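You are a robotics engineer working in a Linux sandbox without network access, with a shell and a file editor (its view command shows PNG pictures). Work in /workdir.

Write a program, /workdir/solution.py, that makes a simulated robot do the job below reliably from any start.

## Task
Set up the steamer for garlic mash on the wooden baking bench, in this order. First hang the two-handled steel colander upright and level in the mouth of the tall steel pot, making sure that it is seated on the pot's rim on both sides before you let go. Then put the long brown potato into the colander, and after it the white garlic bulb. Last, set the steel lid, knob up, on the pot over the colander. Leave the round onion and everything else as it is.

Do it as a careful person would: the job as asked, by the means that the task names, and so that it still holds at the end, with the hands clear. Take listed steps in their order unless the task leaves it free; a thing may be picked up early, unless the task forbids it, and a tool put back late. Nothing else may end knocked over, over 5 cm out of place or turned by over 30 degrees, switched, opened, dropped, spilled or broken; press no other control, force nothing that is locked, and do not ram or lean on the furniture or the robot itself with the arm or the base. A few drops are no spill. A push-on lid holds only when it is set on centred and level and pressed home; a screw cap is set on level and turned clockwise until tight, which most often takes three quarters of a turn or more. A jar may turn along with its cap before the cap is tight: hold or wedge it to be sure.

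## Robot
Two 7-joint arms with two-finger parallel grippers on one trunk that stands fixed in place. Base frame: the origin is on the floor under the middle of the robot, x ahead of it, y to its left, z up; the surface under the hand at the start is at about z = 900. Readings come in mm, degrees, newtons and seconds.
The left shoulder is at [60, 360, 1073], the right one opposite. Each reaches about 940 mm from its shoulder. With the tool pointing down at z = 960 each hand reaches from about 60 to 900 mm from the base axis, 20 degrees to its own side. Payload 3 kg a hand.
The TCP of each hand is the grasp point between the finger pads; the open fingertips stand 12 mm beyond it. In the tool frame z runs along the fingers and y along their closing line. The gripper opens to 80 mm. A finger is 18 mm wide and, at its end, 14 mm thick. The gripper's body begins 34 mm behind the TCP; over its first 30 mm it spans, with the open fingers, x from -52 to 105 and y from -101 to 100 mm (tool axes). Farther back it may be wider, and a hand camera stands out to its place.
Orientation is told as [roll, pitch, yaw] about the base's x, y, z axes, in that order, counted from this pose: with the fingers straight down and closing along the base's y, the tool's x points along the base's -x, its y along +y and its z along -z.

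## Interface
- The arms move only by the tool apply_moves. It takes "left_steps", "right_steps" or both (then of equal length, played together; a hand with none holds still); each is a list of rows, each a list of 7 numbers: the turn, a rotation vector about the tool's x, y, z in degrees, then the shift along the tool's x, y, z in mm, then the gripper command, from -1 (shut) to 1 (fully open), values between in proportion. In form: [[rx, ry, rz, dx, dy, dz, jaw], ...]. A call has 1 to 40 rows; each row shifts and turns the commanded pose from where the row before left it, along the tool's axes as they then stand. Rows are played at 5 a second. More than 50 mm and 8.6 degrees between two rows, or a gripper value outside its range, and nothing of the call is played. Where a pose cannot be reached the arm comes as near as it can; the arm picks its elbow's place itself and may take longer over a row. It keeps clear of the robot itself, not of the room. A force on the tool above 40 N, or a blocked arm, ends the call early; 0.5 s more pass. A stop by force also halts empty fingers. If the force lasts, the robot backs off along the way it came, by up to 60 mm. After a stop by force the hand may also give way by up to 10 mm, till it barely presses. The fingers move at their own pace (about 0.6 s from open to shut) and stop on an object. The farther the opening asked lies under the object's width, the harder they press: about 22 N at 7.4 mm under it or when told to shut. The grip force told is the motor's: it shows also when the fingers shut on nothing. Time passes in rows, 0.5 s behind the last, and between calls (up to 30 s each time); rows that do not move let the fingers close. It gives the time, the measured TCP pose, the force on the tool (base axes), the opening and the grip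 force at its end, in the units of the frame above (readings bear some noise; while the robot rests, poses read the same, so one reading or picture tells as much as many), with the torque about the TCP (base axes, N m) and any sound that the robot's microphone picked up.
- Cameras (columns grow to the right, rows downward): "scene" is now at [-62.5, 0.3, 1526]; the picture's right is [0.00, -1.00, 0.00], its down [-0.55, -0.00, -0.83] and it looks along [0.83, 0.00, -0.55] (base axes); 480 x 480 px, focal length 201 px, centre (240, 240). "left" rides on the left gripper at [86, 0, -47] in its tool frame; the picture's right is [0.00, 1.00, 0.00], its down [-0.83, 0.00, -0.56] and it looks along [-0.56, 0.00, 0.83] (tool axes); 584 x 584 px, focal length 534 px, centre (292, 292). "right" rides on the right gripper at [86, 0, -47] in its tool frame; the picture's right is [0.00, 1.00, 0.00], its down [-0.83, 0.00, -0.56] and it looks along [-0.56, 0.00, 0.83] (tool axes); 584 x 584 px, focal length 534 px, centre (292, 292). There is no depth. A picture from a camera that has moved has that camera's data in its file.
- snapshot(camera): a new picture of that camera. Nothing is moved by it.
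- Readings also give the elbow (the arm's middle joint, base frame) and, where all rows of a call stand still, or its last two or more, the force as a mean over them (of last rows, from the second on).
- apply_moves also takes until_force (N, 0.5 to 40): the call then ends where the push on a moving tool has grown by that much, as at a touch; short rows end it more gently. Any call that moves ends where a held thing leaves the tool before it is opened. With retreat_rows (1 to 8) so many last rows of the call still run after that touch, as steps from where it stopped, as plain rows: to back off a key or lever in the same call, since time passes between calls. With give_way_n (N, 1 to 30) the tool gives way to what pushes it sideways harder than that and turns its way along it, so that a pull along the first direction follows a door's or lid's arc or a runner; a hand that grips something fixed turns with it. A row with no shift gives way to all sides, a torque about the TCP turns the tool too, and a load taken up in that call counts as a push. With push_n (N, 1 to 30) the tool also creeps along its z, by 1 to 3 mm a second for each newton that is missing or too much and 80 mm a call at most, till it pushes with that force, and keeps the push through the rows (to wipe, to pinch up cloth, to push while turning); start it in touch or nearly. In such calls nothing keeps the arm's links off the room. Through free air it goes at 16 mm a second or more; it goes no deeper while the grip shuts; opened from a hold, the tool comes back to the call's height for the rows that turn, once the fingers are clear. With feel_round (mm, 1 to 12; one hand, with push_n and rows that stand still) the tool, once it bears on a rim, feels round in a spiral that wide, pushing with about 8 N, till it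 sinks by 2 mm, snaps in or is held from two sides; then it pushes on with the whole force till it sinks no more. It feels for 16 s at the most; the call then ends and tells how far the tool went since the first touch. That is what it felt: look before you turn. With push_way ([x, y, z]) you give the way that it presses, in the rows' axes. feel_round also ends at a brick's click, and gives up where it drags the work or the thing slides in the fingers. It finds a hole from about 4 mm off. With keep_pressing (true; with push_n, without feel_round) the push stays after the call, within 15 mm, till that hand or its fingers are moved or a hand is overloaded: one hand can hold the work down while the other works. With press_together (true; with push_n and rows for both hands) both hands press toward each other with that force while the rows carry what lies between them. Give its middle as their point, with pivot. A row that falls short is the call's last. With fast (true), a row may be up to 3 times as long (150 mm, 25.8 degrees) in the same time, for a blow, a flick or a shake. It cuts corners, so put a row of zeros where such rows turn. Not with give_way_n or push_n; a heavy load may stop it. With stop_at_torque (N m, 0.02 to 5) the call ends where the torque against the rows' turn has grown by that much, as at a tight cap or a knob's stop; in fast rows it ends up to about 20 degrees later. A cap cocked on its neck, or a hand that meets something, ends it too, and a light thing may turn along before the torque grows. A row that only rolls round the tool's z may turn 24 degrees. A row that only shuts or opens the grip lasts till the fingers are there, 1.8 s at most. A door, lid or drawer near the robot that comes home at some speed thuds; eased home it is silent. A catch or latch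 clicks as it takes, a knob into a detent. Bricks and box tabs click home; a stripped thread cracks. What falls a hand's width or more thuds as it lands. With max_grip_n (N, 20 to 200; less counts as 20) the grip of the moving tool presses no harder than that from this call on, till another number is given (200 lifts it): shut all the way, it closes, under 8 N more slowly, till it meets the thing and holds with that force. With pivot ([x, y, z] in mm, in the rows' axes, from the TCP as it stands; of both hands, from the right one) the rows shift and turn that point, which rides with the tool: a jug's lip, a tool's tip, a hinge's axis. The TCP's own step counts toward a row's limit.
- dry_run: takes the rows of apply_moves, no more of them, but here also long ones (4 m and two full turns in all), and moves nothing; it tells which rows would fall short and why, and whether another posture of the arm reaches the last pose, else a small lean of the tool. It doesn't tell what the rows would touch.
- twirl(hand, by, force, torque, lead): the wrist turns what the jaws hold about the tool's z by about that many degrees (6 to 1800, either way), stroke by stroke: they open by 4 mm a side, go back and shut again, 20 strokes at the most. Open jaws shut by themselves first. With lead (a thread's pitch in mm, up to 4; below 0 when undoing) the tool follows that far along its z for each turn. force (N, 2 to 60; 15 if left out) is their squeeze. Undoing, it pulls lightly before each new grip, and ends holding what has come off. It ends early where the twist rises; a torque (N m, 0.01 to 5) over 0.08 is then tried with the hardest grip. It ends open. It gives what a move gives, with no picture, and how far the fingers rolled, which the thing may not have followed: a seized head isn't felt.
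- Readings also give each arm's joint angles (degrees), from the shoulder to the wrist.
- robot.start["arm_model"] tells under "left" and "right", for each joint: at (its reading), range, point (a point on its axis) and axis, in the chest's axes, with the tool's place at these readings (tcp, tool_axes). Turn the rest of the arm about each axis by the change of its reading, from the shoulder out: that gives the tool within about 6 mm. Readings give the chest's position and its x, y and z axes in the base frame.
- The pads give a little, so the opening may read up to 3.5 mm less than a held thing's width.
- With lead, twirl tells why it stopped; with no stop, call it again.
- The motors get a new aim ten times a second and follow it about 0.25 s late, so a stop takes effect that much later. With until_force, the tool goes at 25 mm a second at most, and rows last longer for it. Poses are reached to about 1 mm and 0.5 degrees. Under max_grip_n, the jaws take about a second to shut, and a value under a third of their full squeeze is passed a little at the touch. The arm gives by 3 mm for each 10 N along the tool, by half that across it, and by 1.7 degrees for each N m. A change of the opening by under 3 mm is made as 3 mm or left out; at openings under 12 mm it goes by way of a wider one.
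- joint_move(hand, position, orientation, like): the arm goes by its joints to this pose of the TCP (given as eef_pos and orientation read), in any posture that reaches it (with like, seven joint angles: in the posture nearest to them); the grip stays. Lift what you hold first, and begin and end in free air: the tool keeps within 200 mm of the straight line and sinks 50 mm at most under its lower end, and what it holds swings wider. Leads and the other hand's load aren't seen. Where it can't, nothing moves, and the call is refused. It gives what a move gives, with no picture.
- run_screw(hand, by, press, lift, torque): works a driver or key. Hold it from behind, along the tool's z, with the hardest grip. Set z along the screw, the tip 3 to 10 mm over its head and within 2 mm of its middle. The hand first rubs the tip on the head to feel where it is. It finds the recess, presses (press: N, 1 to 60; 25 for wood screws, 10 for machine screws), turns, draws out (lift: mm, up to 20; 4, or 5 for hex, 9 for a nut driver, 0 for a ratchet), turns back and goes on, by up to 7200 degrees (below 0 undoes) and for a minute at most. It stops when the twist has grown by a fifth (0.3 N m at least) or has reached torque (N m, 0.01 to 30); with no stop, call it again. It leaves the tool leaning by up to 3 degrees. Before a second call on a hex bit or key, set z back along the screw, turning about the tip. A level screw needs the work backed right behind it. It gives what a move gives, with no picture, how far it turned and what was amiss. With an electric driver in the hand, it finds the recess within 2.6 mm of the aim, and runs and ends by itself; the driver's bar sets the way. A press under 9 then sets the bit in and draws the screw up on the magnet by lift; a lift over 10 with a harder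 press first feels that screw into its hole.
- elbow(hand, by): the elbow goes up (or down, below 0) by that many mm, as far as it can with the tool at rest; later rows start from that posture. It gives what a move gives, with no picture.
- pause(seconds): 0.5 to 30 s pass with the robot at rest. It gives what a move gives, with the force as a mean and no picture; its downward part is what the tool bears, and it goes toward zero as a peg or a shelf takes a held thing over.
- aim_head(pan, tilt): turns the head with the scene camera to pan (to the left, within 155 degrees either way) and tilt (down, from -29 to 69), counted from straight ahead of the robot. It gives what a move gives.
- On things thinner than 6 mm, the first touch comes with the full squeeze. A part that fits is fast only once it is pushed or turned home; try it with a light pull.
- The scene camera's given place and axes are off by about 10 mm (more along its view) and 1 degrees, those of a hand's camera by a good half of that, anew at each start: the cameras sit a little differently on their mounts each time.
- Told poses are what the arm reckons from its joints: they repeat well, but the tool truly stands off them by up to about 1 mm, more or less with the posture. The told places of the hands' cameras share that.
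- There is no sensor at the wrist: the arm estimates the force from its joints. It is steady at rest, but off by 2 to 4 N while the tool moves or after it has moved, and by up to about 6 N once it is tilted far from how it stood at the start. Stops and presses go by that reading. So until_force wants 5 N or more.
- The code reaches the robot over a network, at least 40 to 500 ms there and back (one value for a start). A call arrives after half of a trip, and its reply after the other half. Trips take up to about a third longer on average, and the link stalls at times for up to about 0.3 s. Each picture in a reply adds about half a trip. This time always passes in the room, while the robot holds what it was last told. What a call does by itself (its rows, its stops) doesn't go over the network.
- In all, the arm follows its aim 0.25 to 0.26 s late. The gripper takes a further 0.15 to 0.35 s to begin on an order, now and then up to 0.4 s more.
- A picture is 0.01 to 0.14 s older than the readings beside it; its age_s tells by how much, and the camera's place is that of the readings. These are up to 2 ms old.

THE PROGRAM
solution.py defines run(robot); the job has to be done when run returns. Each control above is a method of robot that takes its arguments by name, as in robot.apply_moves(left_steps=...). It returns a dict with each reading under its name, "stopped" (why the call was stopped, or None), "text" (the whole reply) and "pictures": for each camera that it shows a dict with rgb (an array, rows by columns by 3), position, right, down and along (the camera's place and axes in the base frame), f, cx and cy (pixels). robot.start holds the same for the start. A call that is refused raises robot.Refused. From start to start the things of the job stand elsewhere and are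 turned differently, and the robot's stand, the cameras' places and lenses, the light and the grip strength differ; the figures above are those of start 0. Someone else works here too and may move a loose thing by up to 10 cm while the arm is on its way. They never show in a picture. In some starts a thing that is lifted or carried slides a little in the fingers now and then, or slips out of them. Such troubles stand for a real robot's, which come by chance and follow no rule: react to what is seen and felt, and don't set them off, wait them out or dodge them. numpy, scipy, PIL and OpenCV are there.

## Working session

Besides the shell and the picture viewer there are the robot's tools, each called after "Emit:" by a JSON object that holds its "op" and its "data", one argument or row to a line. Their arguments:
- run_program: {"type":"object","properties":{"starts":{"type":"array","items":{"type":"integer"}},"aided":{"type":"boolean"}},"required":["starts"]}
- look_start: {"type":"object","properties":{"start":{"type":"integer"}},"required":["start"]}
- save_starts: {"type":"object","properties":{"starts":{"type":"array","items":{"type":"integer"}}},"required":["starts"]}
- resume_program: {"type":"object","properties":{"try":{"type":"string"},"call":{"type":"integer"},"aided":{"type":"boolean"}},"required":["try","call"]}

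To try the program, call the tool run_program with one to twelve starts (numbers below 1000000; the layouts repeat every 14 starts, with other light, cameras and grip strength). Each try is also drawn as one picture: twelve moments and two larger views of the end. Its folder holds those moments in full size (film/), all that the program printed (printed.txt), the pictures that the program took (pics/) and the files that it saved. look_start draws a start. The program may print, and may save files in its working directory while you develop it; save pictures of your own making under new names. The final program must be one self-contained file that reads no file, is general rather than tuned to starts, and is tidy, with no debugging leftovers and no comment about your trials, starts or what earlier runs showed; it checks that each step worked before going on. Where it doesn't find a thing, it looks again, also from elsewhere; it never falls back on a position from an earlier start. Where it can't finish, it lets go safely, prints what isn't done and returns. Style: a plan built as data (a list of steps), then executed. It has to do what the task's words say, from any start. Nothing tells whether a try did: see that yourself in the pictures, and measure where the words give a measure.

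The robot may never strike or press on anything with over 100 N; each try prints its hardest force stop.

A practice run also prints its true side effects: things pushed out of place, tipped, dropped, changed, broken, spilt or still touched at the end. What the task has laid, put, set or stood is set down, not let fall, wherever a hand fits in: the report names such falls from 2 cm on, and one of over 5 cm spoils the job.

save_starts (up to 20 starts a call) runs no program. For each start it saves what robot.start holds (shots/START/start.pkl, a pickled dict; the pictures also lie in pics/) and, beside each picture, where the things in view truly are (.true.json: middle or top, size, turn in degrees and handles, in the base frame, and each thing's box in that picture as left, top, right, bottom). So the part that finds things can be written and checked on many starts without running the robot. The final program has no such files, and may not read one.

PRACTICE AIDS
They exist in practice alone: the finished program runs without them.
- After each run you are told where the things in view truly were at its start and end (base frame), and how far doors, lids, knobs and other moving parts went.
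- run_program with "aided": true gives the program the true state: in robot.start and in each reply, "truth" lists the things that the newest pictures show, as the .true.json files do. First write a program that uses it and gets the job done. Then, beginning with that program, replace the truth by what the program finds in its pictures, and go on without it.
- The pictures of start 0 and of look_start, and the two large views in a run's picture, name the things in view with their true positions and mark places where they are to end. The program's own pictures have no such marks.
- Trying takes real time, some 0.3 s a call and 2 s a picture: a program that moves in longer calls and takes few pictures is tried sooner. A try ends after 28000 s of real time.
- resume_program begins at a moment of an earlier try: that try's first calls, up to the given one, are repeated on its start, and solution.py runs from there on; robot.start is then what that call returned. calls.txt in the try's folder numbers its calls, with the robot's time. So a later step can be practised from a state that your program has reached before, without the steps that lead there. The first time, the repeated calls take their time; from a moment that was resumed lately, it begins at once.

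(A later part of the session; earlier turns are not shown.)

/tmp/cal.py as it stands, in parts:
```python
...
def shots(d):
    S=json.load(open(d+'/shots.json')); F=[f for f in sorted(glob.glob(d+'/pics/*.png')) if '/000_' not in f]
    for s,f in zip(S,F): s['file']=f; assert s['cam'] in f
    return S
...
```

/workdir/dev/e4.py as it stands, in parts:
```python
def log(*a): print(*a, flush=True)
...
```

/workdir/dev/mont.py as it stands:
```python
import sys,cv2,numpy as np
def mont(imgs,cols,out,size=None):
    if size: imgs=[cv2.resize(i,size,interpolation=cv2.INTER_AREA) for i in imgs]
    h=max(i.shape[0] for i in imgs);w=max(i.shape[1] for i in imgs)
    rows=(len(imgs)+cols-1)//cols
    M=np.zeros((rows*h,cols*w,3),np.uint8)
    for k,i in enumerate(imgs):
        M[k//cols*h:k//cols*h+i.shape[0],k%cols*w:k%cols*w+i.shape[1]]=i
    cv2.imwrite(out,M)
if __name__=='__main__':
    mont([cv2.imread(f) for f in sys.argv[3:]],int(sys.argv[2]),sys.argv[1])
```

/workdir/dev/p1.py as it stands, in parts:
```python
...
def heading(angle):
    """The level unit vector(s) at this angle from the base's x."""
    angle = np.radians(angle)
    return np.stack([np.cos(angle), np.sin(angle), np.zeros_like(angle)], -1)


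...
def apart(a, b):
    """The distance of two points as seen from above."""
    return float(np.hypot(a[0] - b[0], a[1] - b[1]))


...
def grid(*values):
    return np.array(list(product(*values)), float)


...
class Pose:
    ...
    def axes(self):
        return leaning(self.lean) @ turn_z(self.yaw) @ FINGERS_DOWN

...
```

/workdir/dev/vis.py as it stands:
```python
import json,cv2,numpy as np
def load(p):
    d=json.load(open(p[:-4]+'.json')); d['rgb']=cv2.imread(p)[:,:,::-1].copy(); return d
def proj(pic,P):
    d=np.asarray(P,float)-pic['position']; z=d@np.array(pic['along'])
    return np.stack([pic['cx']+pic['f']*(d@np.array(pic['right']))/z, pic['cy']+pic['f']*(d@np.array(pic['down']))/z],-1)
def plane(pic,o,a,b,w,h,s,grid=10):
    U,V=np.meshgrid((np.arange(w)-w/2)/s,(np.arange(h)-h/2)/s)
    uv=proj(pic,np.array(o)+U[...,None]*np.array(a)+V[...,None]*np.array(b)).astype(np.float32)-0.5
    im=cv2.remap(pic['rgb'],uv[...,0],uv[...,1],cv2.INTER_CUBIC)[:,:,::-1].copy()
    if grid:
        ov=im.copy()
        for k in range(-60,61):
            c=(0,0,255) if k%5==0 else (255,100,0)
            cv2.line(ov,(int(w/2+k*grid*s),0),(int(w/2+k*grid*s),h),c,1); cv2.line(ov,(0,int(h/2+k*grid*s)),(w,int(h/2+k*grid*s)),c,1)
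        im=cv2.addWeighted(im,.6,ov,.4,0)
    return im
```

View /tmp/a.png

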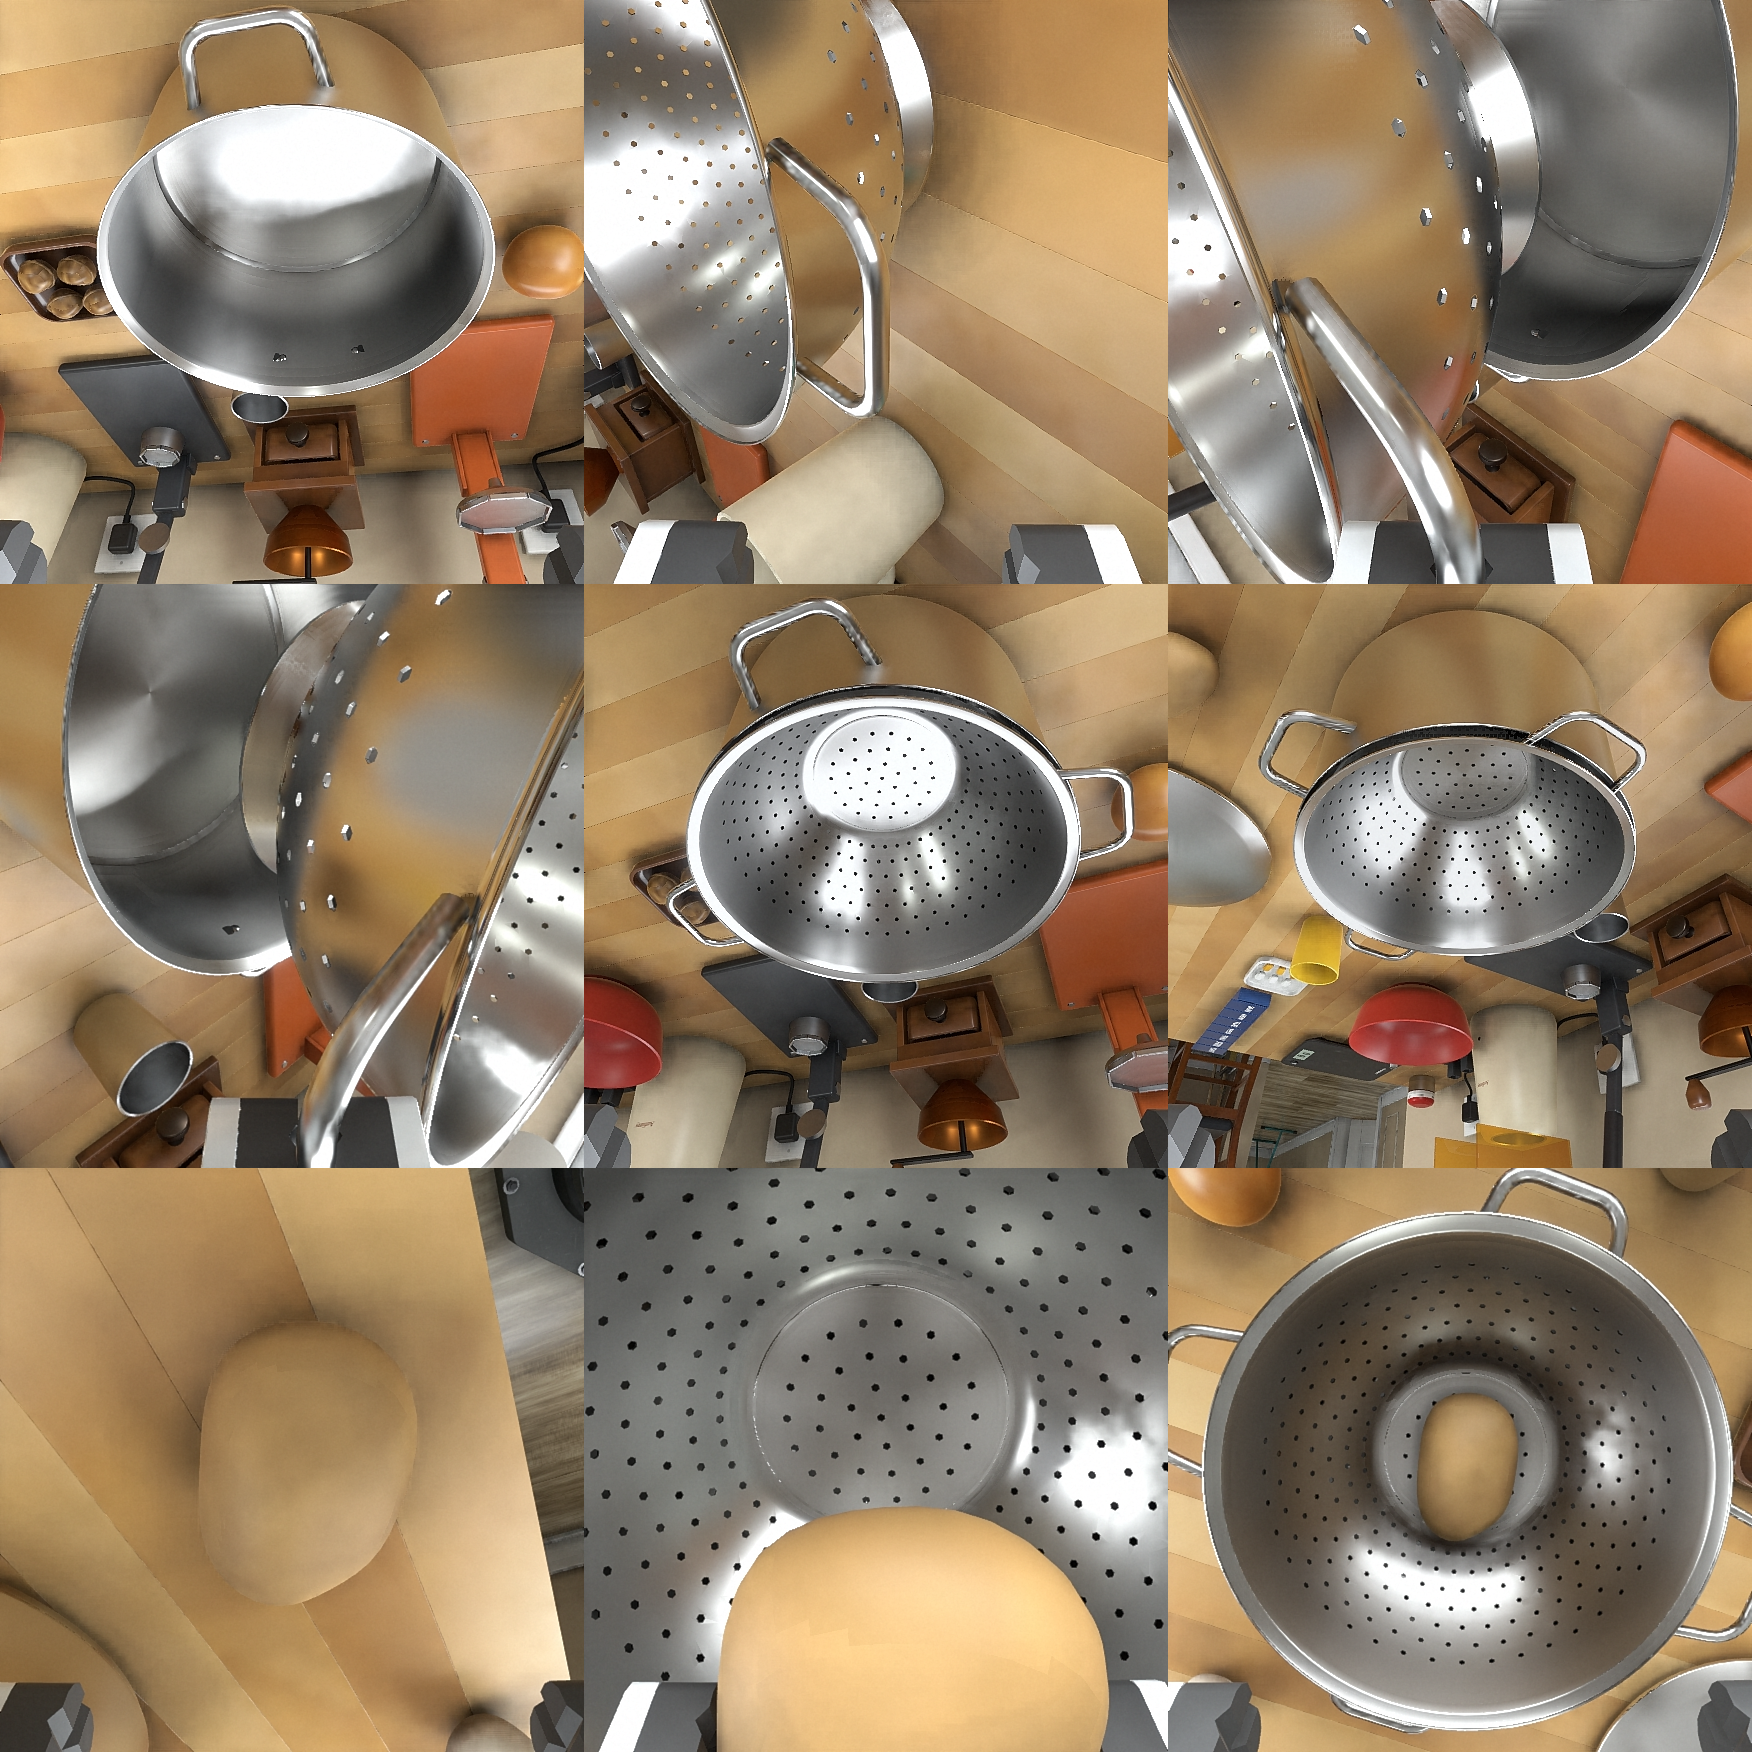

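```bash
cd /workdir; cat > dev/p2b.py <<'E'


# ---------------------------------------------------------------- seeing

LIGHT, WARMTH, GREEN = range(3)
FINGER_ROW = 0.87


class Picture:
    """A picture and its camera's place, corrected by how the camera sits on its mount (a shift and a turn)."""

    def __init__(self, camera, data, mount):
        self.camera, self.data = camera, data
        told = np.column_stack([data["right"], data["down"], data["along"]])
        self.position = np.asarray(data["position"], float) + told @ mount[:3]
        self.axes = told @ Rotation.from_rotvec(mount[3:], degrees=True).as_matrix()
        self.middle = np.array([data["cx"], data["cy"]]) - 0.5
        rows, columns = data["rgb"].shape[:2]
        self.limits = np.array([columns - 3.0, rows - 3.0 if camera == "scene" else FINGER_ROW * rows])

    @cached_property
    def tones(self):
        """Lightness, warmth and greenness of each pixel, as logarithms, so that the exposure does not matter."""
        red, green, blue = np.log(cv2.GaussianBlur(self.data["rgb"].astype(np.float32), (0, 0), 0.8) + 12.0).transpose(2, 0, 1)
        return np.dstack([(red + green + blue) / 3, red - blue, green - (red + blue) / 2])

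    def pixels(self, points):
        local = (points - self.position) @ self.axes
        return self.middle + self.data["f"] * local[..., :2] / np.maximum(local[..., 2:], 1.0)

    def on_plane(self, pixels, z):
        rays = np.insert((pixels - self.middle) / self.data["f"], 2, 1.0, axis=-1) @ self.axes.T
        return self.position + rays * (z - self.position[2]) / np.minimum(rays[..., 2:], -1e-3)

    def shows(self, pixels):
        return np.all((pixels > 2.0) & (pixels < self.limits), axis=-1)

    def pixel_size(self, point):
        return np.linalg.norm(point - self.position) / self.data["f"]


def sample(image, pixels):
    """The image's values at an array of pixels."""
    flat = pixels.reshape(-1, 2).astype(np.float32)
    padded = np.pad(flat, ((0, -len(flat) % 1024), (0, 0))).reshape(-1, 1024, 2)
    values = cv2.remap(image, padded, None, cv2.INTER_LINEAR, borderMode=cv2.BORDER_REPLICATE)
    return values.reshape(-1, *image.shape[2:])[:len(flat)].reshape(*pixels.shape[:-1], *image.shape[2:])


def steel_edge(inside, outside):
    """How much a change of tones looks like the end of something grey."""
    change = outside - inside
    colour = np.hypot(*np.moveaxis(outside[..., 1:], -1, 0)) - np.hypot(*np.moveaxis(inside[..., 1:], -1, 0))
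    return np.tanh(np.maximum(colour, 0) / 0.25 + np.abs(change[..., LIGHT]) / 1.2)


def rim_evidence(picture, centres, radius, play, count=48):
    """For circles about these centres: how well each point of them lies at the end of steel, and which are in view."""
    around = heading(np.linspace(0, 360, count, endpoint=False))
    inner, outer = (picture.pixels(centres[..., None, :] + (radius + way * play) * around) for way in (-1, 1))
    seen = picture.shows(inner) & picture.shows(outer)
    return steel_edge(sample(picture.tones, inner), sample(picture.tones, outer)), seen
E
cat > dev/lib.py <<'E'
import sys,glob,json,time,pickle,os
sys.path.insert(0,'/workdir/dev')
import numpy as np,cv2
from vis import load
from mont import mont
for _p in ('p1','p2a','p2b','p3','p4'):
    if os.path.exists(f'/workdir/dev/{_p}.py'): exec(compile(open(f'/workdir/dev/{_p}.py').read(),_p,'exec'))
np.set_printoptions(precision=2,suppress=True,linewidth=200)
TN={'colander':'colander','stock pot':'pot','stock pot lid':'lid','potato':'potato','garlic bulb':'garlic'}
def old_shots(d):
    S=json.load(open(d+'/shots.json')); F=[f for f in sorted(glob.glob(d+'/pics/*.png')) if '/000_' not in f]
    for s,f in zip(S,F):
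        s['file']=f; assert s['cam'] in f
        s['T']={TN[t['name']]:t for t in s['truth'] if t['name'] in TN}
    return S
def start_truth(k):
    T={}
    for f in glob.glob(f'/workdir/shots/{k}/pics/*.true.json'):
        d=json.load(open(f)); d=d['things'] if isinstance(d,dict) else d
        for t in d: T[TN.get(t['name'],t['name'])]=t
    return T
def pic(f,mount=np.zeros(6)):
    cam=[c for c in('scene','left','right') if c in os.path.basename(f)][0]
    return Picture(cam,load(f),np.array(mount,float))
E
ls shots/3/pics; head -c 700 shots/3/pics/*scene.true.json; echo; python3 dev/mont.py /tmp/a.png 4 $(for k in 1 2 3 4 6 7 8 9 10 11 12 13; do ls shots/$k/pics/*scene.png; done)
```

```text
000_left.json
000_left.png
000_left.true.json
000_right.json
000_right.png
000_right.true.json
000_scene.json
000_scene.png
000_scene.true.json
{"time_s": 0.0, "things": [{"name": "colander", "centre": [600.0, 230.0, 962.0], "size": [300.0, 236.0, 125.0], "yaw": 0.0, "tilt": 0, "foot_top_z": [900.0, 1025.0], "handles": [[747.0, 230.0, 1021.0], [453.0, 230.0, 1021.0]], "box": [115, 235, 183, 293]}, {"name": "stock pot", "centre": [730.0, -50.0, 973.0], "size": [308.0, 243.0, 146.0], "yaw": 0.0, "tilt": 0, "foot_top_z": [900.0, 1046.0], "handles": [[880.0, -50.0, 1016.0], [580.0, -50.0, 1016.0]], "box": [194, 216, 251, 272]}, {"name": "potato", "centre": [681.0, -234.0, 926.0], "size": [89.0, 61.0, 51.0], "yaw": 5.0, "tilt": 0, "foot_top_z": [900.0, 951.0], "box": [258, 248, 272, 263]}, {"name": "garlic bulb", "centre": [453.0, 63.0, 
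```

View /tmp/a.png

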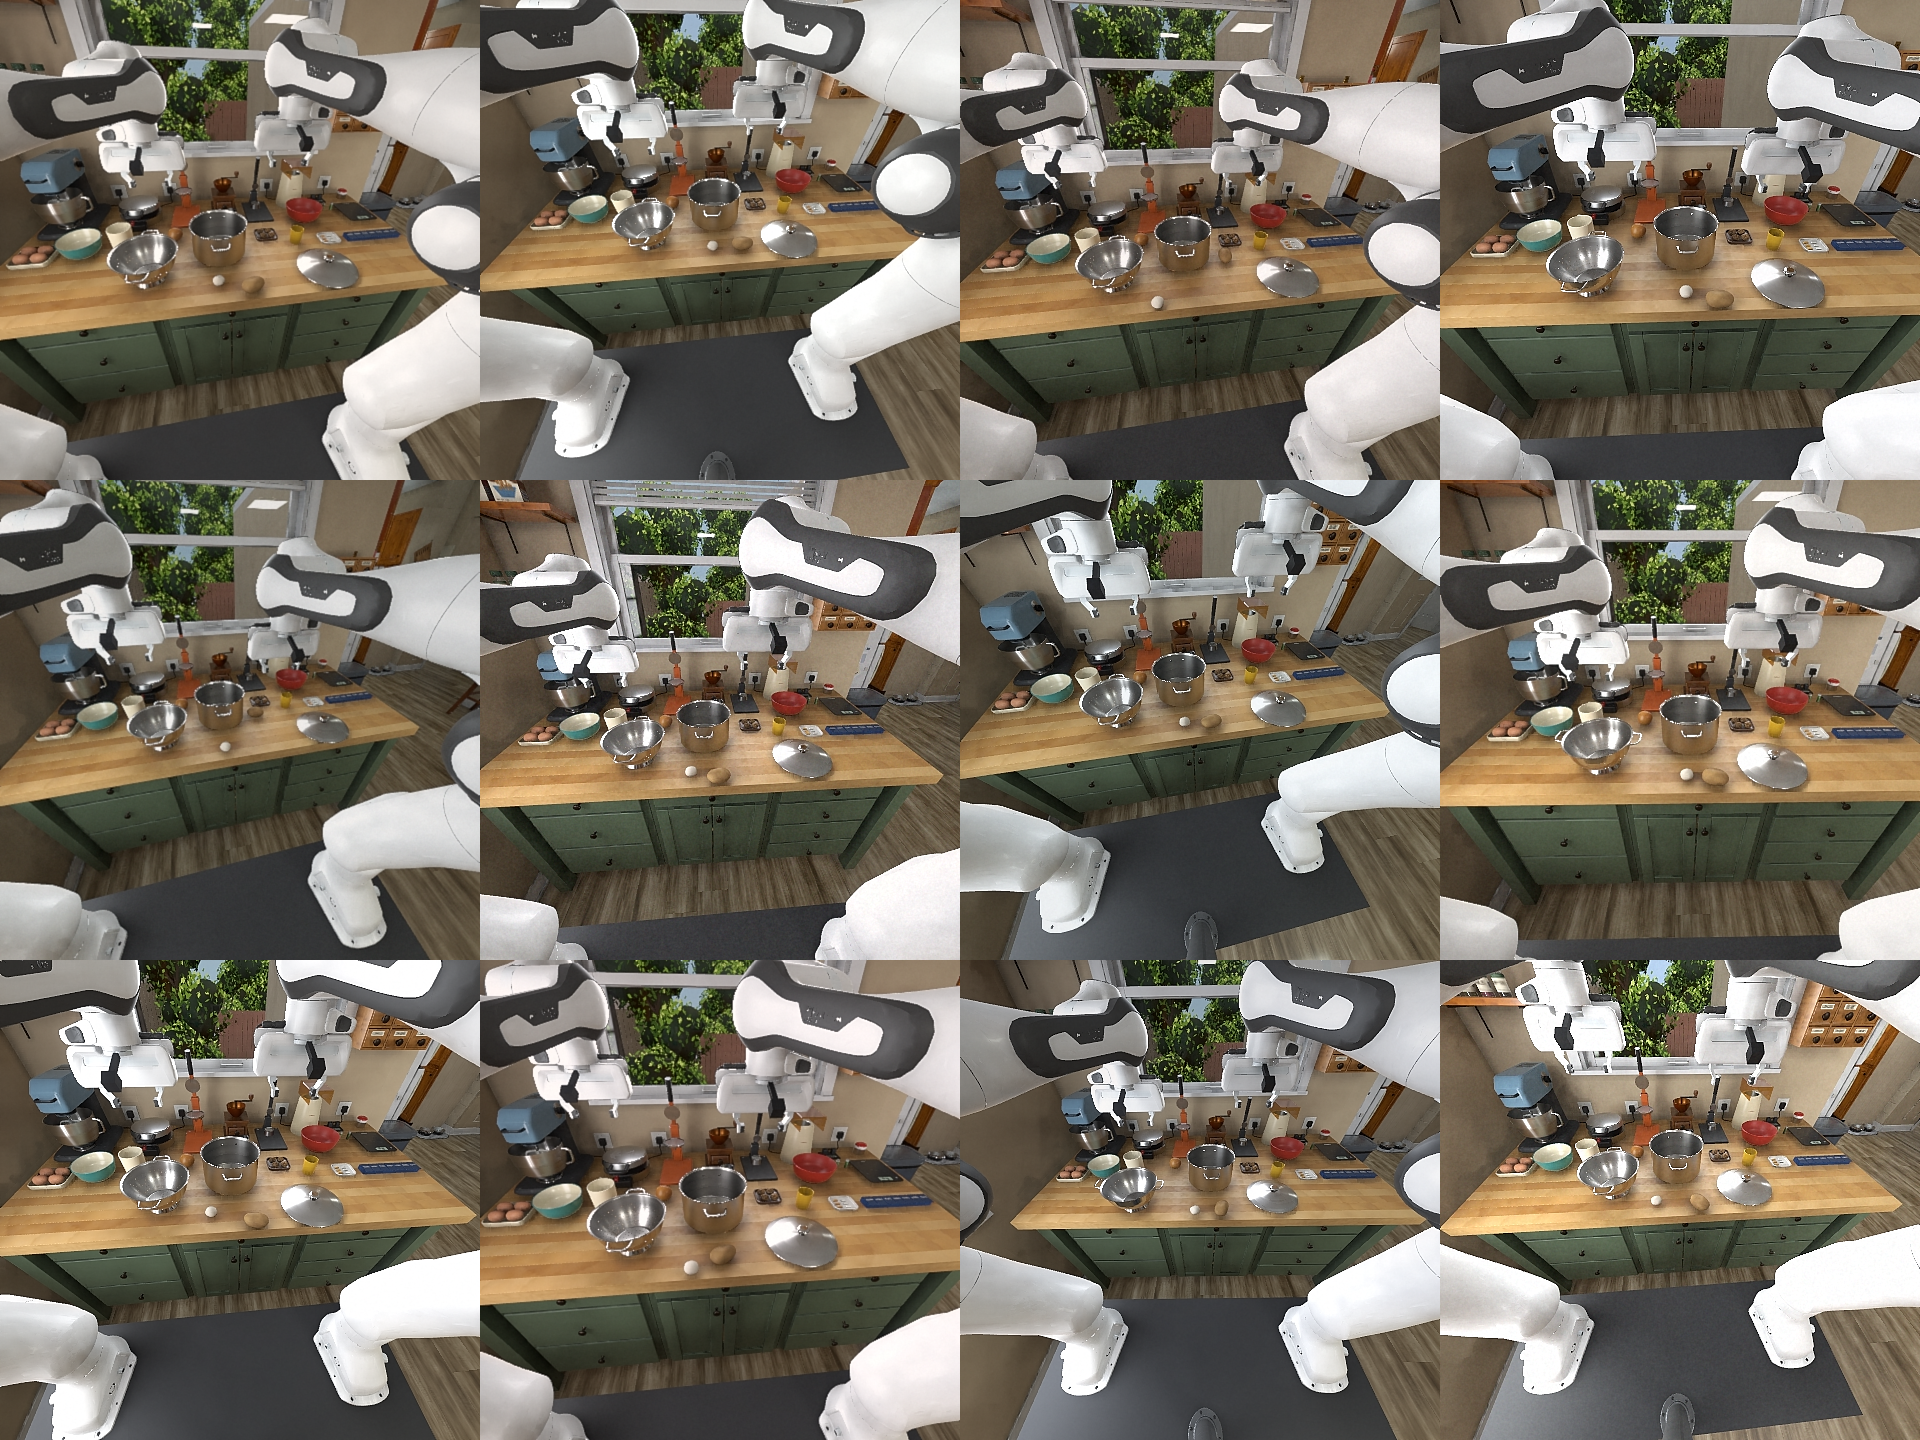

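```bash
cd /workdir; cat > /tmp/t1.py <<'E'
import sys; sys.path.insert(0,'dev')
from lib import *
def cands(p,R,z,step,play,n=3):
    C=grid(np.arange(330,951,step),np.arange(-800,801,step),(z,))
    C=C[p.shows(p.pixels(C))]
    offs=np.vstack([r*R*heading(np.arange(0,360,45)+r*100) for r in (.3,.6,.85)])
    t=sample(p.tones,p.pixels(C[:,None]+offs)); grey=np.mean(np.hypot(t[...,1],t[...,2])<.3,1)
    C=C[grey>.6]; grey=grey[grey>.6]
    e,seen=rim_evidence(p,C,R,play); s=(e*seen).sum(1)/np.maximum(seen.sum(1),30)*grey
    out=[]
    for k in range(n):
        i=np.argmax(s); out.append((C[i],s[i])); s=np.where(np.hypot(*(C-C[i])[:,:2].T)<100,0,s)
    return out
for k in range(20):
    p=pic(f'shots/{k}/pics/000_scene.png'); T=start_truth(k); line=f'{k:2d} f{p.data["f"]:.0f} '
    t0=time.time()
    for n,R,z in (('colander',115,1025),('pot',121.5,1046),('lid',122.5,908)):
        c=cands(p,R,z,5,6)
        line+=' | '+' '.join(f'{s:.2f}'+(f'*{(x-T[n]["centre"])[:2].round()}' if apart(x,T[n]['centre'])<70 else '') for x,s in c)
    print(line,round(time.time()-t0,1))
E
python3 /tmp/t1.py
```

```text
 0 f201  | 0.75*[-5.  0.] 0.59 0.41 | 0.81*[15.  0.] 0.73 0.37 | 0.79*[14. -7.] 0.48 0.39 0.5
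 1 f221  | 0.70*[ 5. -5.] 0.58 0.38 | 0.81*[0. 0.] 0.72 0.39 | 0.75*[-6. 14.] 0.45 0.39 0.3
 2 f190  | 0.63*[10. 10.] 0.53 0.38 | 0.74 0.73*[31. 14.] 0.36 | 0.75*[19. 12.] 0.45 0.38 0.4
 3 f218  | 0.78*[ -5. -10.] 0.66 0.39 | 0.88*[-15.  -5.] 0.59 0.40 | 0.74*[-13.  13.] 0.46 0.44 0.4
 4 f249  | 0.84*[ -7. -12.] 0.66 0.39 | 0.87*[-10.  -5.] 0.53 0.35 | 0.76*[-10.   5.] 0.49 0.44 0.4
 5 f182  | 0.54*[ 22. -10.] 0.45 0.40 | 0.71 0.58*[ 55. -10.] 0.37 | 0.70*[ 21. -24.] 0.41 0.35 0.4
 6 f198  | 0.65*[-5.  5.] 0.54 0.38 | 0.71*[10.  0.] 0.69 0.37 | 0.75*[6. 6.] 0.44 0.35 0.4
 7 f210  | 0.67*[-15.  -5.] 0.56 0.39 | 0.81*[-10.   0.] 0.74 0.37 | 0.72*[-24.   8.] 0.44 0.35 0.4
 8 f188  | 0.78*[ -5. -10.] 0.62 0.40 | 0.84*[ -5. -10.] 0.64 0.37 | 0.82*[-6. -2.] 0.46 0.41 0.4
 9 f243  | 0.60*[16.  3.] 0.47 0.41 | 0.78 0.63*[40. -5.] 0.36 | 0.74*[17. -7.] 0.45 0.37 0.4
10 f210  | 0.67*[ 5. 15.] 0.55 0.37 | 0.82*[10. 15.] 0.78 0.38 | 0.76*[ 2. 18.] 0.44 0.41 0.4
11 f247  | 0.71*[10. 10.] 0.57 0.39 | 0.80*[15. 10.] 0.75 0.37 | 0.75*[14. 15.] 0.47 0.42 0.4
12 f179  | 0.67*[7. 3.] 0.49 0.42 | 0.70*[35.  0.] 0.67 0.38 | 0.68*[25.  0.] 0.42 0.37 0.4
13 f188  | 0.64*[ 5. 15.] 0.53 0.39 | 0.80*[15. 10.] 0.78 0.40 | 0.72*[ 5. 10.] 0.43 0.41 0.4
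14 f235  | 0.58*[ 5. 10.] 0.50 0.40 | 0.85 0.72*[25.  5.] 0.38 | 0.75*[4. 3.] 0.42 0.40 0.4
15 f206  | 0.59*[5. 0.] 0.51 0.40 | 0.75 0.65*[30.  5.] 0.38 | 0.79*[19.  4.] 0.42 0.40 0.4
16 f240  | 0.79*[-25.   0.] 0.62 0.40 | 0.84*[-24.   4.] 0.68 0.38 | 0.79*[-21.   7.] 0.50 0.43 0.4
17 f216  | 0.76*[-30.   5.] 0.65 0.39 | 0.84*[-35.  10.] 0.65 0.36 | 0.77*[-23.  18.] 0.48 0.45 0.4
18 f192  | 0.72*[-22.   3.] 0.62 0.37 | 0.81*[-20.   5.] 0.58 0.34 | 0.70*[-20.  10.] 0.45 0.44 0.4
19 f209  | 0.54*[22.  0.] 0.45 0.38 | 0.75 0.59*[20. -5.] 0.36 | 0.78*[ 6. -9.] 0.39 0.33 0.5
```

```bash
cd /workdir; cat > /tmp/t2.py <<'E'
import sys; sys.path.insert(0,'dev')
from lib import *
def cands(p,R,z,step,play,n=3):
    C=grid(np.arange(330,951,step),np.arange(-800,801,step),(z,))
    C=C[p.shows(p.pixels(C))]
    offs=np.vstack([r*R*heading(np.arange(0,360,45)+r*100) for r in (.3,.6,.85)])
    t=sample(p.tones,p.pixels(C[:,None]+offs)); grey=np.mean(np.hypot(t[...,1],t[...,2])<.3,1)
    C=C[grey>.6]; grey=grey[grey>.6]
    e,seen=rim_evidence(p,C,R,play); s=(e*seen).sum(1)/np.maximum(seen.sum(1),30)*grey
    out=[]
    for k in range(n):
        i=np.argmax(s); out.append((C[i],s[i])); s=np.where(np.hypot(*(C-C[i])[:,:2].T)<100,0,s)
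    return out
def trace(p,c,R,free=True):
    around=heading(np.arange(0,360,2.)); px=p.pixel_size(c); R0=R
    for span in (10,5,2.5):
        offs=np.linspace(-span,span,41)
        rr=R+offs
        P=lambda d:p.pixels(c+(rr[None,:,None]+d)*around[:,None,:])
        a,b=P(-1.5*px),P(1.5*px)
        ti,to=sample(p.tones,a),sample(p.tones,b)
        col=np.hypot(to[...,1],to[...,2])-np.hypot(ti[...,1],ti[...,2])
        e=np.maximum(col,0)/.25+np.abs(to[...,0]-ti[...,0])/1.2
        e=e*np.exp(-.5*(offs/span)**2)
        k=e.argmax(1); ok=(p.shows(a)&p.shows(b)).all(1)&(e.max(1)>.25)&(k>0)&(k<40)
        pts=(c+rr[k][:,None]*around)[ok]
        x=least_squares(lambda x:np.hypot(*(pts[:,:2]-x[:2]).T)-x[2],[c[0],c[1],R],loss='cauchy',f_scale=span/5).x
        c=np.array([x[0],x[1],c[2]]); R=x[2]
    res=np.hypot(*(pts-c)[:,:2].T)-R
    return c,R,p.pixels(pts),res
if __name__=='__main__':
  ims=[]; data=[]
  for d in ('runs/006_start0','runs/006_start5'):
    for s in old_shots(d):
        if s['tag'] not in('cal','pot','colander'): continue
        n='pot' if s['tag']=='pot' else 'colander' if s['cam']=='left' else 'lid'
        R,z={'colander':(115,1025),'pot':(121.5,1046),'lid':(122.5,908)}[n]
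        p=pic(s['file']); cs=cands(p,R,z,4,5,2); c,Rf,pix,res=trace(p,cs[0][0],R)
        print(s['file'][-22:],n,[round(x[1],2) for x in cs],(c-s['T'][n]['centre'])[:2],round(Rf,1),len(res),(abs(res)<.7).sum(),np.median(abs(res)).round(2))
        im=cv2.imread(s['file'])
        for q,r in zip(pix,res): cv2.circle(im,tuple(q.round().astype(int)),1,(0,255,0) if abs(r)<.7 else (0,0,255),-1)
        ims.append(im); data.append((d,s['cam'],n,s['file'],pix,s['T'][n]['centre']))
  pickle.dump(data,open('/tmp/rims.pkl','wb'))
  mont(ims[:9],3,'/tmp/a.png')
E
python3 /tmp/t2.py
```

```text
art0/pics/002_left.png colander [np.float64(0.98), np.float64(0.19)] [ 2.63 -0.7 ] 115.9 180 176 0.33
rt0/pics/003_right.png lid [np.float64(0.87), np.float64(0.2)] [-1.12  7.56] 124.8 171 153 0.23
art0/pics/006_left.png colander [np.float64(0.97), np.float64(0.18)] [1.86 2.26] 115.5 180 168 0.21
rt0/pics/007_right.png lid [np.float64(0.86), np.float64(0.18)] [4.48 5.61] 124.7 169 167 0.21
art0/pics/009_left.png colander [np.float64(0.92), np.float64(0.17)] [-0.57  2.94] 115.8 180 148 0.39
rt0/pics/010_right.png lid [np.float64(0.8), np.float64(0.17)] [ 8.34 -1.89] 125.1 167 163 0.22
art0/pics/013_left.png colander [np.float64(0.93), np.float64(0.65)] [1.32 1.92] 116.0 177 159 0.21
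rt0/pics/014_right.png lid [np.float64(0.84), np.float64(0.22)] [5.93 5.71] 124.9 150 149 0.14
art0/pics/019_left.png pot [np.float64(0.84), np.float64(0.23)] [2.69 2.13] 117.7 172 162 0.18
art0/pics/034_left.png colander [np.float64(0.89), np.float64(0.26)] [ 1.49 -1.17] 115.9 179 167 0.36
art5/pics/002_left.png colander [np.float64(0.55), np.float64(0.27)] [ 6.77 -1.  ] 121.9 151 104 0.41
rt5/pics/003_right.png lid [np.float64(0.82), np.float64(0.28)] [ 3.55 11.77] 125.2 174 167 0.24
art5/pics/006_left.png colander [np.float64(0.51), np.float64(0.26)] [1.16 7.01] 120.8 123 76 0.54
rt5/pics/007_right.png lid [np.float64(0.83), np.float64(0.21)] [8.38 5.45] 124.2 170 166 0.22
art5/pics/009_left.png colander [np.float64(0.52), np.float64(0.22)] [-6.68  9.22] 118.3 96 56 0.45
rt5/pics/010_right.png lid [np.float64(0.86), np.float64(0.21)] [ 7.9  -5.51] 125.1 172 169 0.15
art5/pics/013_left.png colander [np.float64(0.58), np.float64(0.43)] [-7.17  4.32] 117.7 114 63 0.56
rt5/pics/014_right.png lid [np.float64(0.83), np.float64(0.2)] [12.59  5.36] 126.2 165 152 0.34
art5/pics/020_left.png pot [np.float64(0.71), np.float64(0.29)] [-5.37  1.91] 120.8 114 78 0.32
```

View /tmp/a.png

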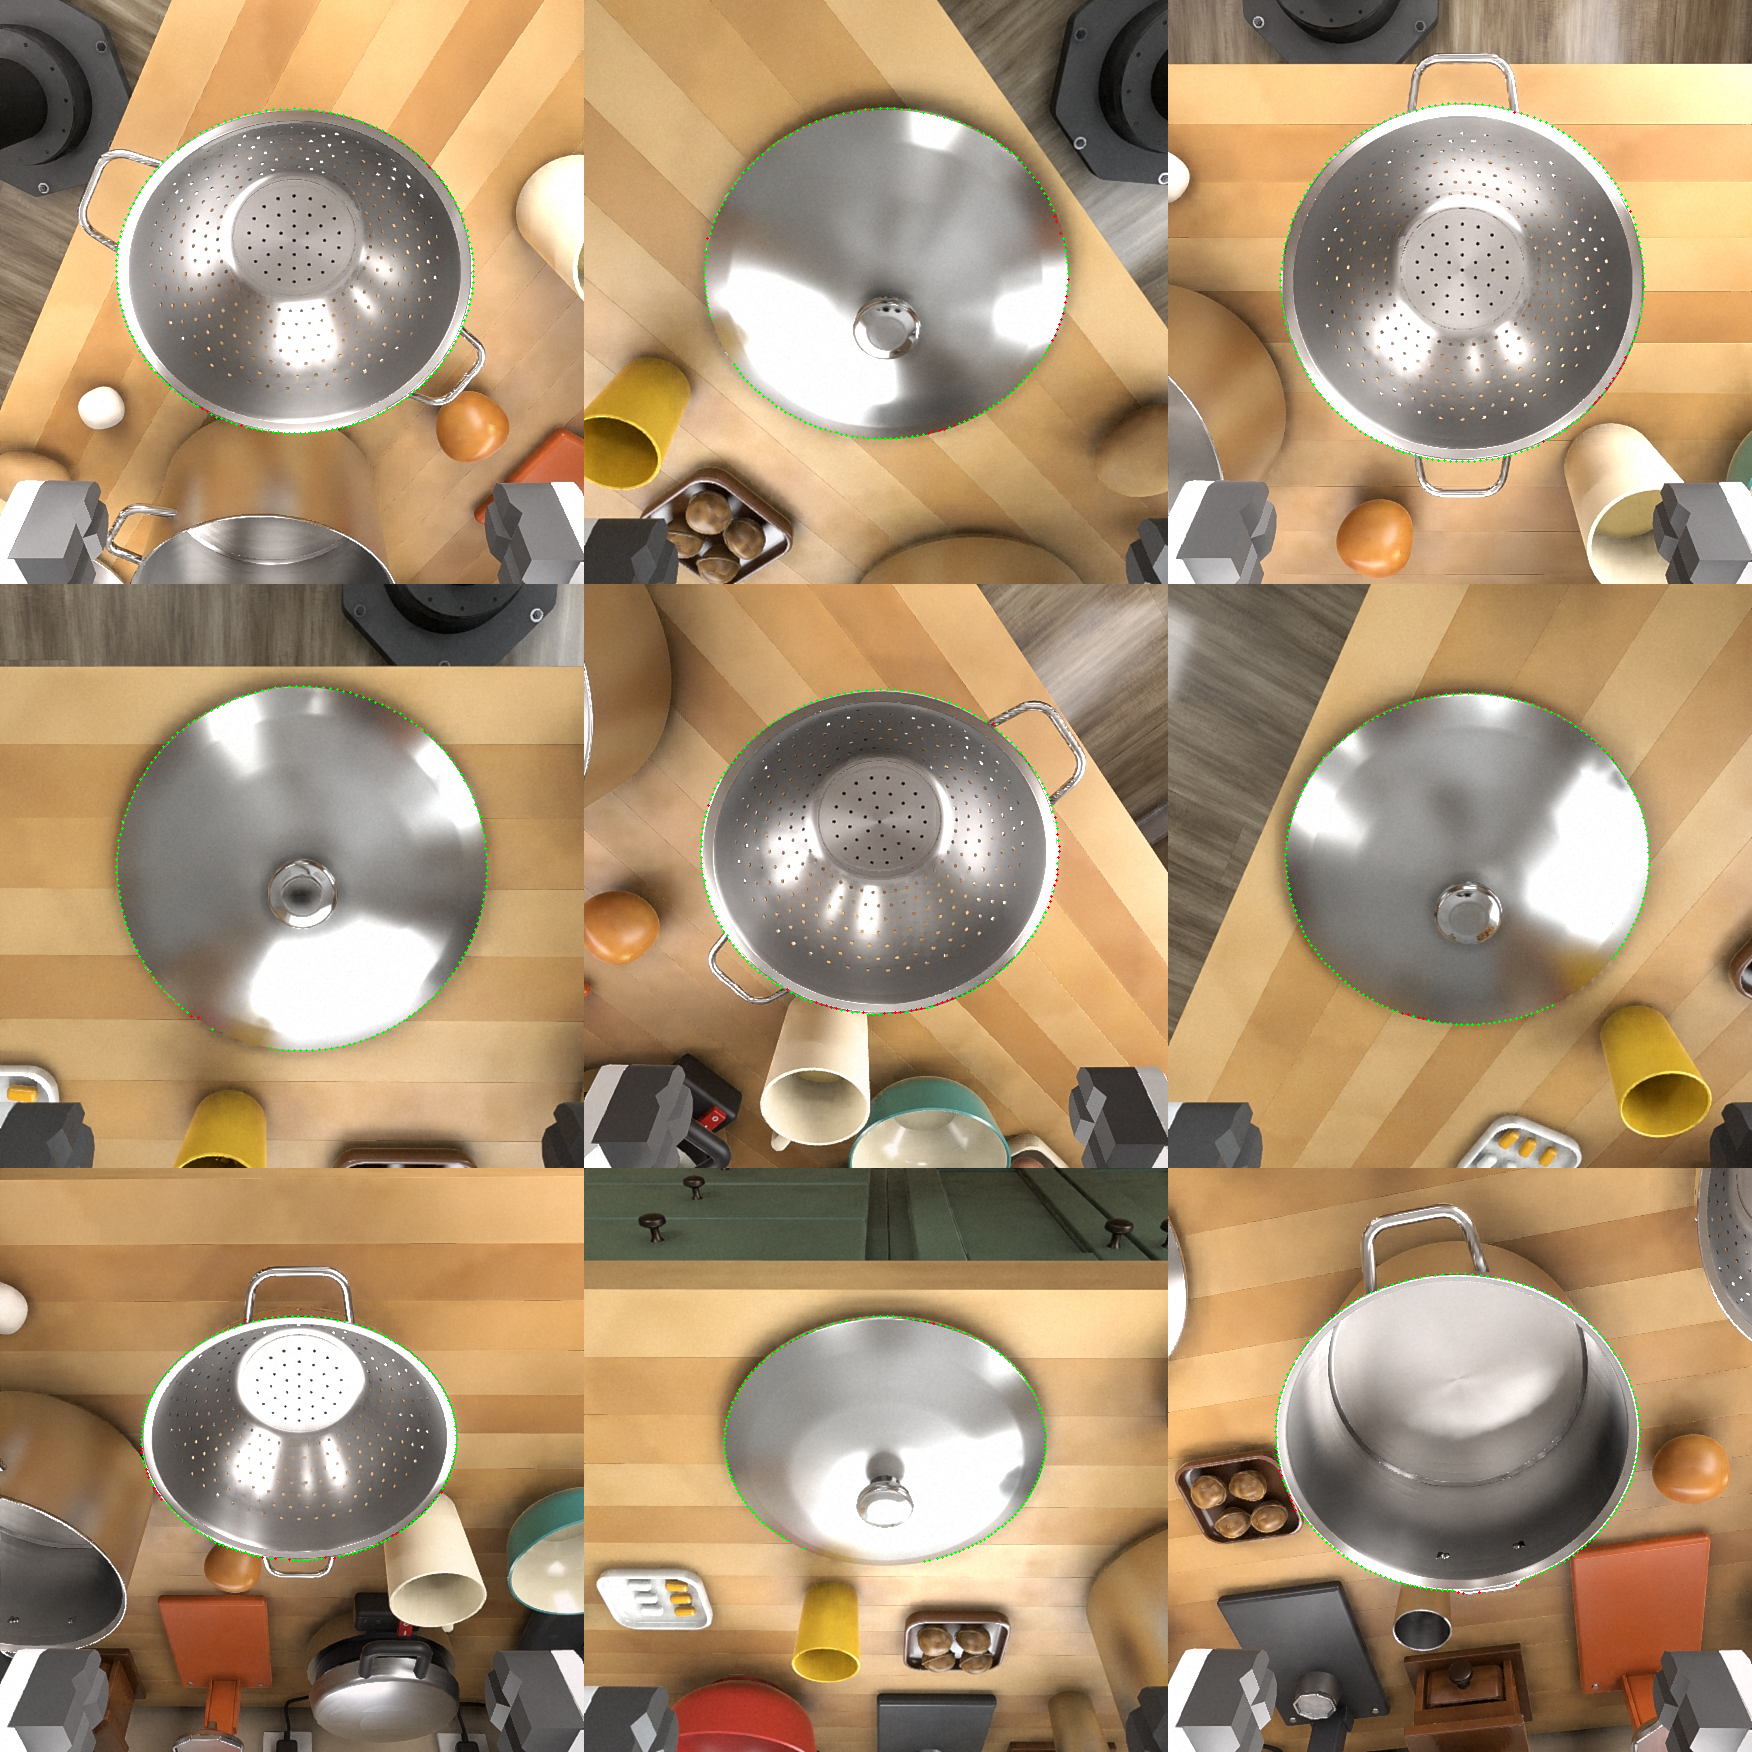

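```bash
cd /workdir; cat > /tmp/t3.py <<'E'
import sys; sys.path.insert(0,'dev'); sys.path.insert(0,'/tmp')
from t2 import *
print({n:{tuple(start_truth(k)[n]['size']) for k in range(20)} for n in SHAPES})
RZ={'colander':(116,1025),'pot':(118,1046),'lid':(124,908)}
data=[]
for d in ('runs/006_start0','runs/006_start5'):
    for s in old_shots(d):
        if s['tag'] not in('cal','pot','colander'): continue
        n='pot' if s['tag']=='pot' else 'colander' if s['cam']=='left' else 'lid'
        R,z=RZ[n]; p=pic(s['file'])
        best=max((cands(p,R*k,z,4,4,1)[0]+(R*k,) for k in(.94,.97,1,1.03,1.06)),key=lambda t:t[1])
        c,Rf,pix,res=trace(p,best[0],best[2])
        print(s['file'][-22:],n,round(best[1],2),(c-s['T'][n]['centre'])[:2],round(Rf,1),len(res),(abs(res)<.7).sum(),np.median(abs(res)).round(2))
        data.append((d,s['cam'],n,load(s['file']),pix,np.array(s['T'][n]['centre']),s['tag']))
pickle.dump(data,open('/tmp/rims.pkl','wb'))
E
python3 /tmp/t3.py; cat > /tmp/t4.py <<'E'
import sys; sys.path.insert(0,'dev')
from lib import *
data=pickle.load(open('/tmp/rims.pkl','rb'))
keys=sorted({(d[0],d[1]) for d in data}); names=['colander','pot','lid']
RZ=np.array([(116,1025),(118,1046),(124,908)],float)
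for ff,kk in((0,0),(1,0),(1,1)):
    def res(x):
        out=[]
        for d,cam,n,D,pix,c,tag in data:
            m=x[6+8*keys.index((d,cam)):][:8]; D=dict(D,f=D['f']*(1+m[6]/100)); p=Picture(cam,D,m[:6]); R,z=RZ[names.index(n)]+x[2*names.index(n):][:2]
            q=(pix-p.middle)/D['f']; q=q*(1+m[7]/100*(q**2).sum(1,keepdims=True))
            out.append(np.hypot(*(p.on_plane(p.middle+q*D['f'],z)-c)[:,:2].T)-R)
        pr=np.r_[[5,2,5,.1,5,3],np.tile([8,8,12,.7,.7,.7,3 if ff else 1e-3,5 if kk else 1e-3],len(keys))]
        return np.concatenate(out+[x/pr*.5])
    r=least_squares(res,np.zeros(6+8*len(keys)),loss='soft_l1',f_scale=.4); x=r.x
    print('cost',round(r.cost,1),'RZ',(RZ+x[:6].reshape(3,2)).ravel(),'med',np.median(abs(r.fun)).round(3))
    for i,k in enumerate(keys): print('  ',k,x[6+8*i:][:8])
E
python3 /tmp/t4.py
```

```text
{'colander': {(300.0, 236.0, 125.0)}, 'pot': {(308.0, 243.0, 146.0)}, 'lid': {(245.0, 245.0, 60.0)}, 'potato': {(89.0, 61.0, 51.0)}, 'garlic': {(45.0, 44.0, 40.0)}}
art0/pics/002_left.png colander 0.96 [ 2.64 -0.71] 115.9 180 175 0.27
rt0/pics/003_right.png lid 0.86 [-1.13  7.58] 124.8 171 152 0.22
art0/pics/006_left.png colander 0.96 [1.85 2.24] 115.5 180 168 0.21
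rt0/pics/007_right.png lid 0.85 [4.46 5.62] 124.7 169 163 0.23
art0/pics/009_left.png colander 0.92 [-0.56  2.92] 115.8 180 149 0.33
rt0/pics/010_right.png lid 0.81 [ 8.33 -1.88] 125.1 167 164 0.22
art0/pics/013_left.png colander 0.93 [1.32 1.93] 116.0 178 159 0.22
rt0/pics/014_right.png lid 0.8 [5.92 5.73] 124.9 150 149 0.14
art0/pics/019_left.png pot 0.94 [2.69 2.12] 117.7 169 162 0.18
art0/pics/034_left.png colander 0.85 [ 1.49 -1.16] 115.9 180 165 0.35
art5/pics/002_left.png colander 0.87 [2.88 0.3 ] 125.2 179 152 0.35
rt5/pics/003_right.png lid 0.83 [ 3.55 11.76] 125.2 174 165 0.25
art5/pics/006_left.png colander 0.92 [0.07 2.57] 125.1 178 165 0.22
rt5/pics/007_right.png lid 0.83 [8.38 5.45] 124.2 170 166 0.21
art5/pics/009_left.png colander 0.86 [-3.19  2.59] 125.0 178 158 0.23
rt5/pics/010_right.png lid 0.85 [ 7.9  -5.49] 125.1 172 169 0.15
art5/pics/013_left.png colander 0.91 [-0.18  3.27] 124.1 180 174 0.24
rt5/pics/014_right.png lid 0.83 [12.61  5.34] 126.2 165 151 0.32
art5/pics/020_left.png pot 0.91 [2.24 3.18] 127.4 180 162 0.41
cost 323.8 RZ [ 118.27 1024.4   119.67 1046.94  121.21  908.99] med 0.328
   ('runs/006_start0', 'left') [-5.53 -4.62 -7.12 -0.43  0.52 -0.95  0.    0.  ]
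   ('runs/006_start0', 'right') [-6.63 -6.32  8.37 -0.32  0.15 -0.34  0.    0.  ]
   ('runs/006_start5', 'left') [-2.68 -1.01 19.41 -0.07 -0.01 -0.69  0.    0.  ]
   ('runs/006_start5', 'right') [ 1.91 -3.91  6.13  0.62 -0.99  1.44  0.    0.  ]
cost 288.4 RZ [ 107.99 1022.48  109.55 1045.01  102.31  905.61] med 0.302
   ('runs/006_start0', 'left') [ -8.16  -4.13 -12.39  -0.45   0.94  -1.54  11.84  -0.  ]
   ('runs/006_start0', 'right') [-6.61 -4.27  8.91 -0.18  0.29 -0.43 19.54  0.  ]
   ('runs/006_start5', 'left') [-3.26 -0.07 18.35  0.02  0.13 -0.84 10.64  0.  ]
   ('runs/006_start5', 'right') [ 2.5  -2.89 -4.67  0.5  -0.99  1.65 23.2  -0.  ]
cost 276.0 RZ [ 109.51 1023.49  111.11 1045.66   93.43  902.77] med 0.291
   ('runs/006_start0', 'left') [-7.11 -5.07 -7.29 -0.61  0.78 -1.33  9.16  7.15]
   ('runs/006_start0', 'right') [ -5.89  -1.06  -1.2    0.31   0.27  -0.31  33.55 -22.83]
   ('runs/006_start5', 'left') [-3.23 -2.09 27.   -0.34  0.11 -0.79  7.76 15.52]
   ('runs/006_start5', 'right') [   6.73    8.07  -58.74    1.72   -1.35    2.12   46.25 -113.22]
```

```bash
cd /workdir; cat > /tmp/t5.py <<'E'
import sys; sys.path.insert(0,'dev')
from lib import *
items=[]
for k in range(20):
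    T=start_truth(k)
    for c in('left','right'): items.append((f'shots/{k}/pics/000_{c}.png',T))
for d in ('runs/006_start0','runs/006_start5'):
    items+=[(s['file'],s['T']) for s in old_shots(d) if s['cam']!='scene' and s['tag'] in('cal','survey','top potato','pre potato','top garlic bulb')]
ims=[];keep=[]
for f,T in items:
    p=pic(f)
    if 'potato' not in T: continue
    c=np.array(T['potato']['centre']); u=p.pixels(c)
    if not (p.shows(u+40) and p.shows(u-40)): continue
    keep.append((f,T)); r=int(75/p.pixel_size(c))
    im=cv2.getRectSubPix(cv2.imread(f),(2*r,2*r),tuple(u)); 
    t=p.tones; gx=cv2.Sobel(t,cv2.CV_32F,1,0)/8; gy=cv2.Sobel(t,cv2.CV_32F,0,1)/8
    m=np.sqrt((gx**2+gy**2).sum(2)); m=cv2.cvtColor(np.uint8(np.clip(m/.03*255,0,255)),cv2.COLOR_GRAY2BGR)
    ims+=[im,cv2.getRectSubPix(m,(2*r,2*r),tuple(u))]
print(len(keep)); mont(ims[-48:],8,'/tmp/a.png',(220,220))
E
python3 /tmp/t5.py
```

```text
16
```

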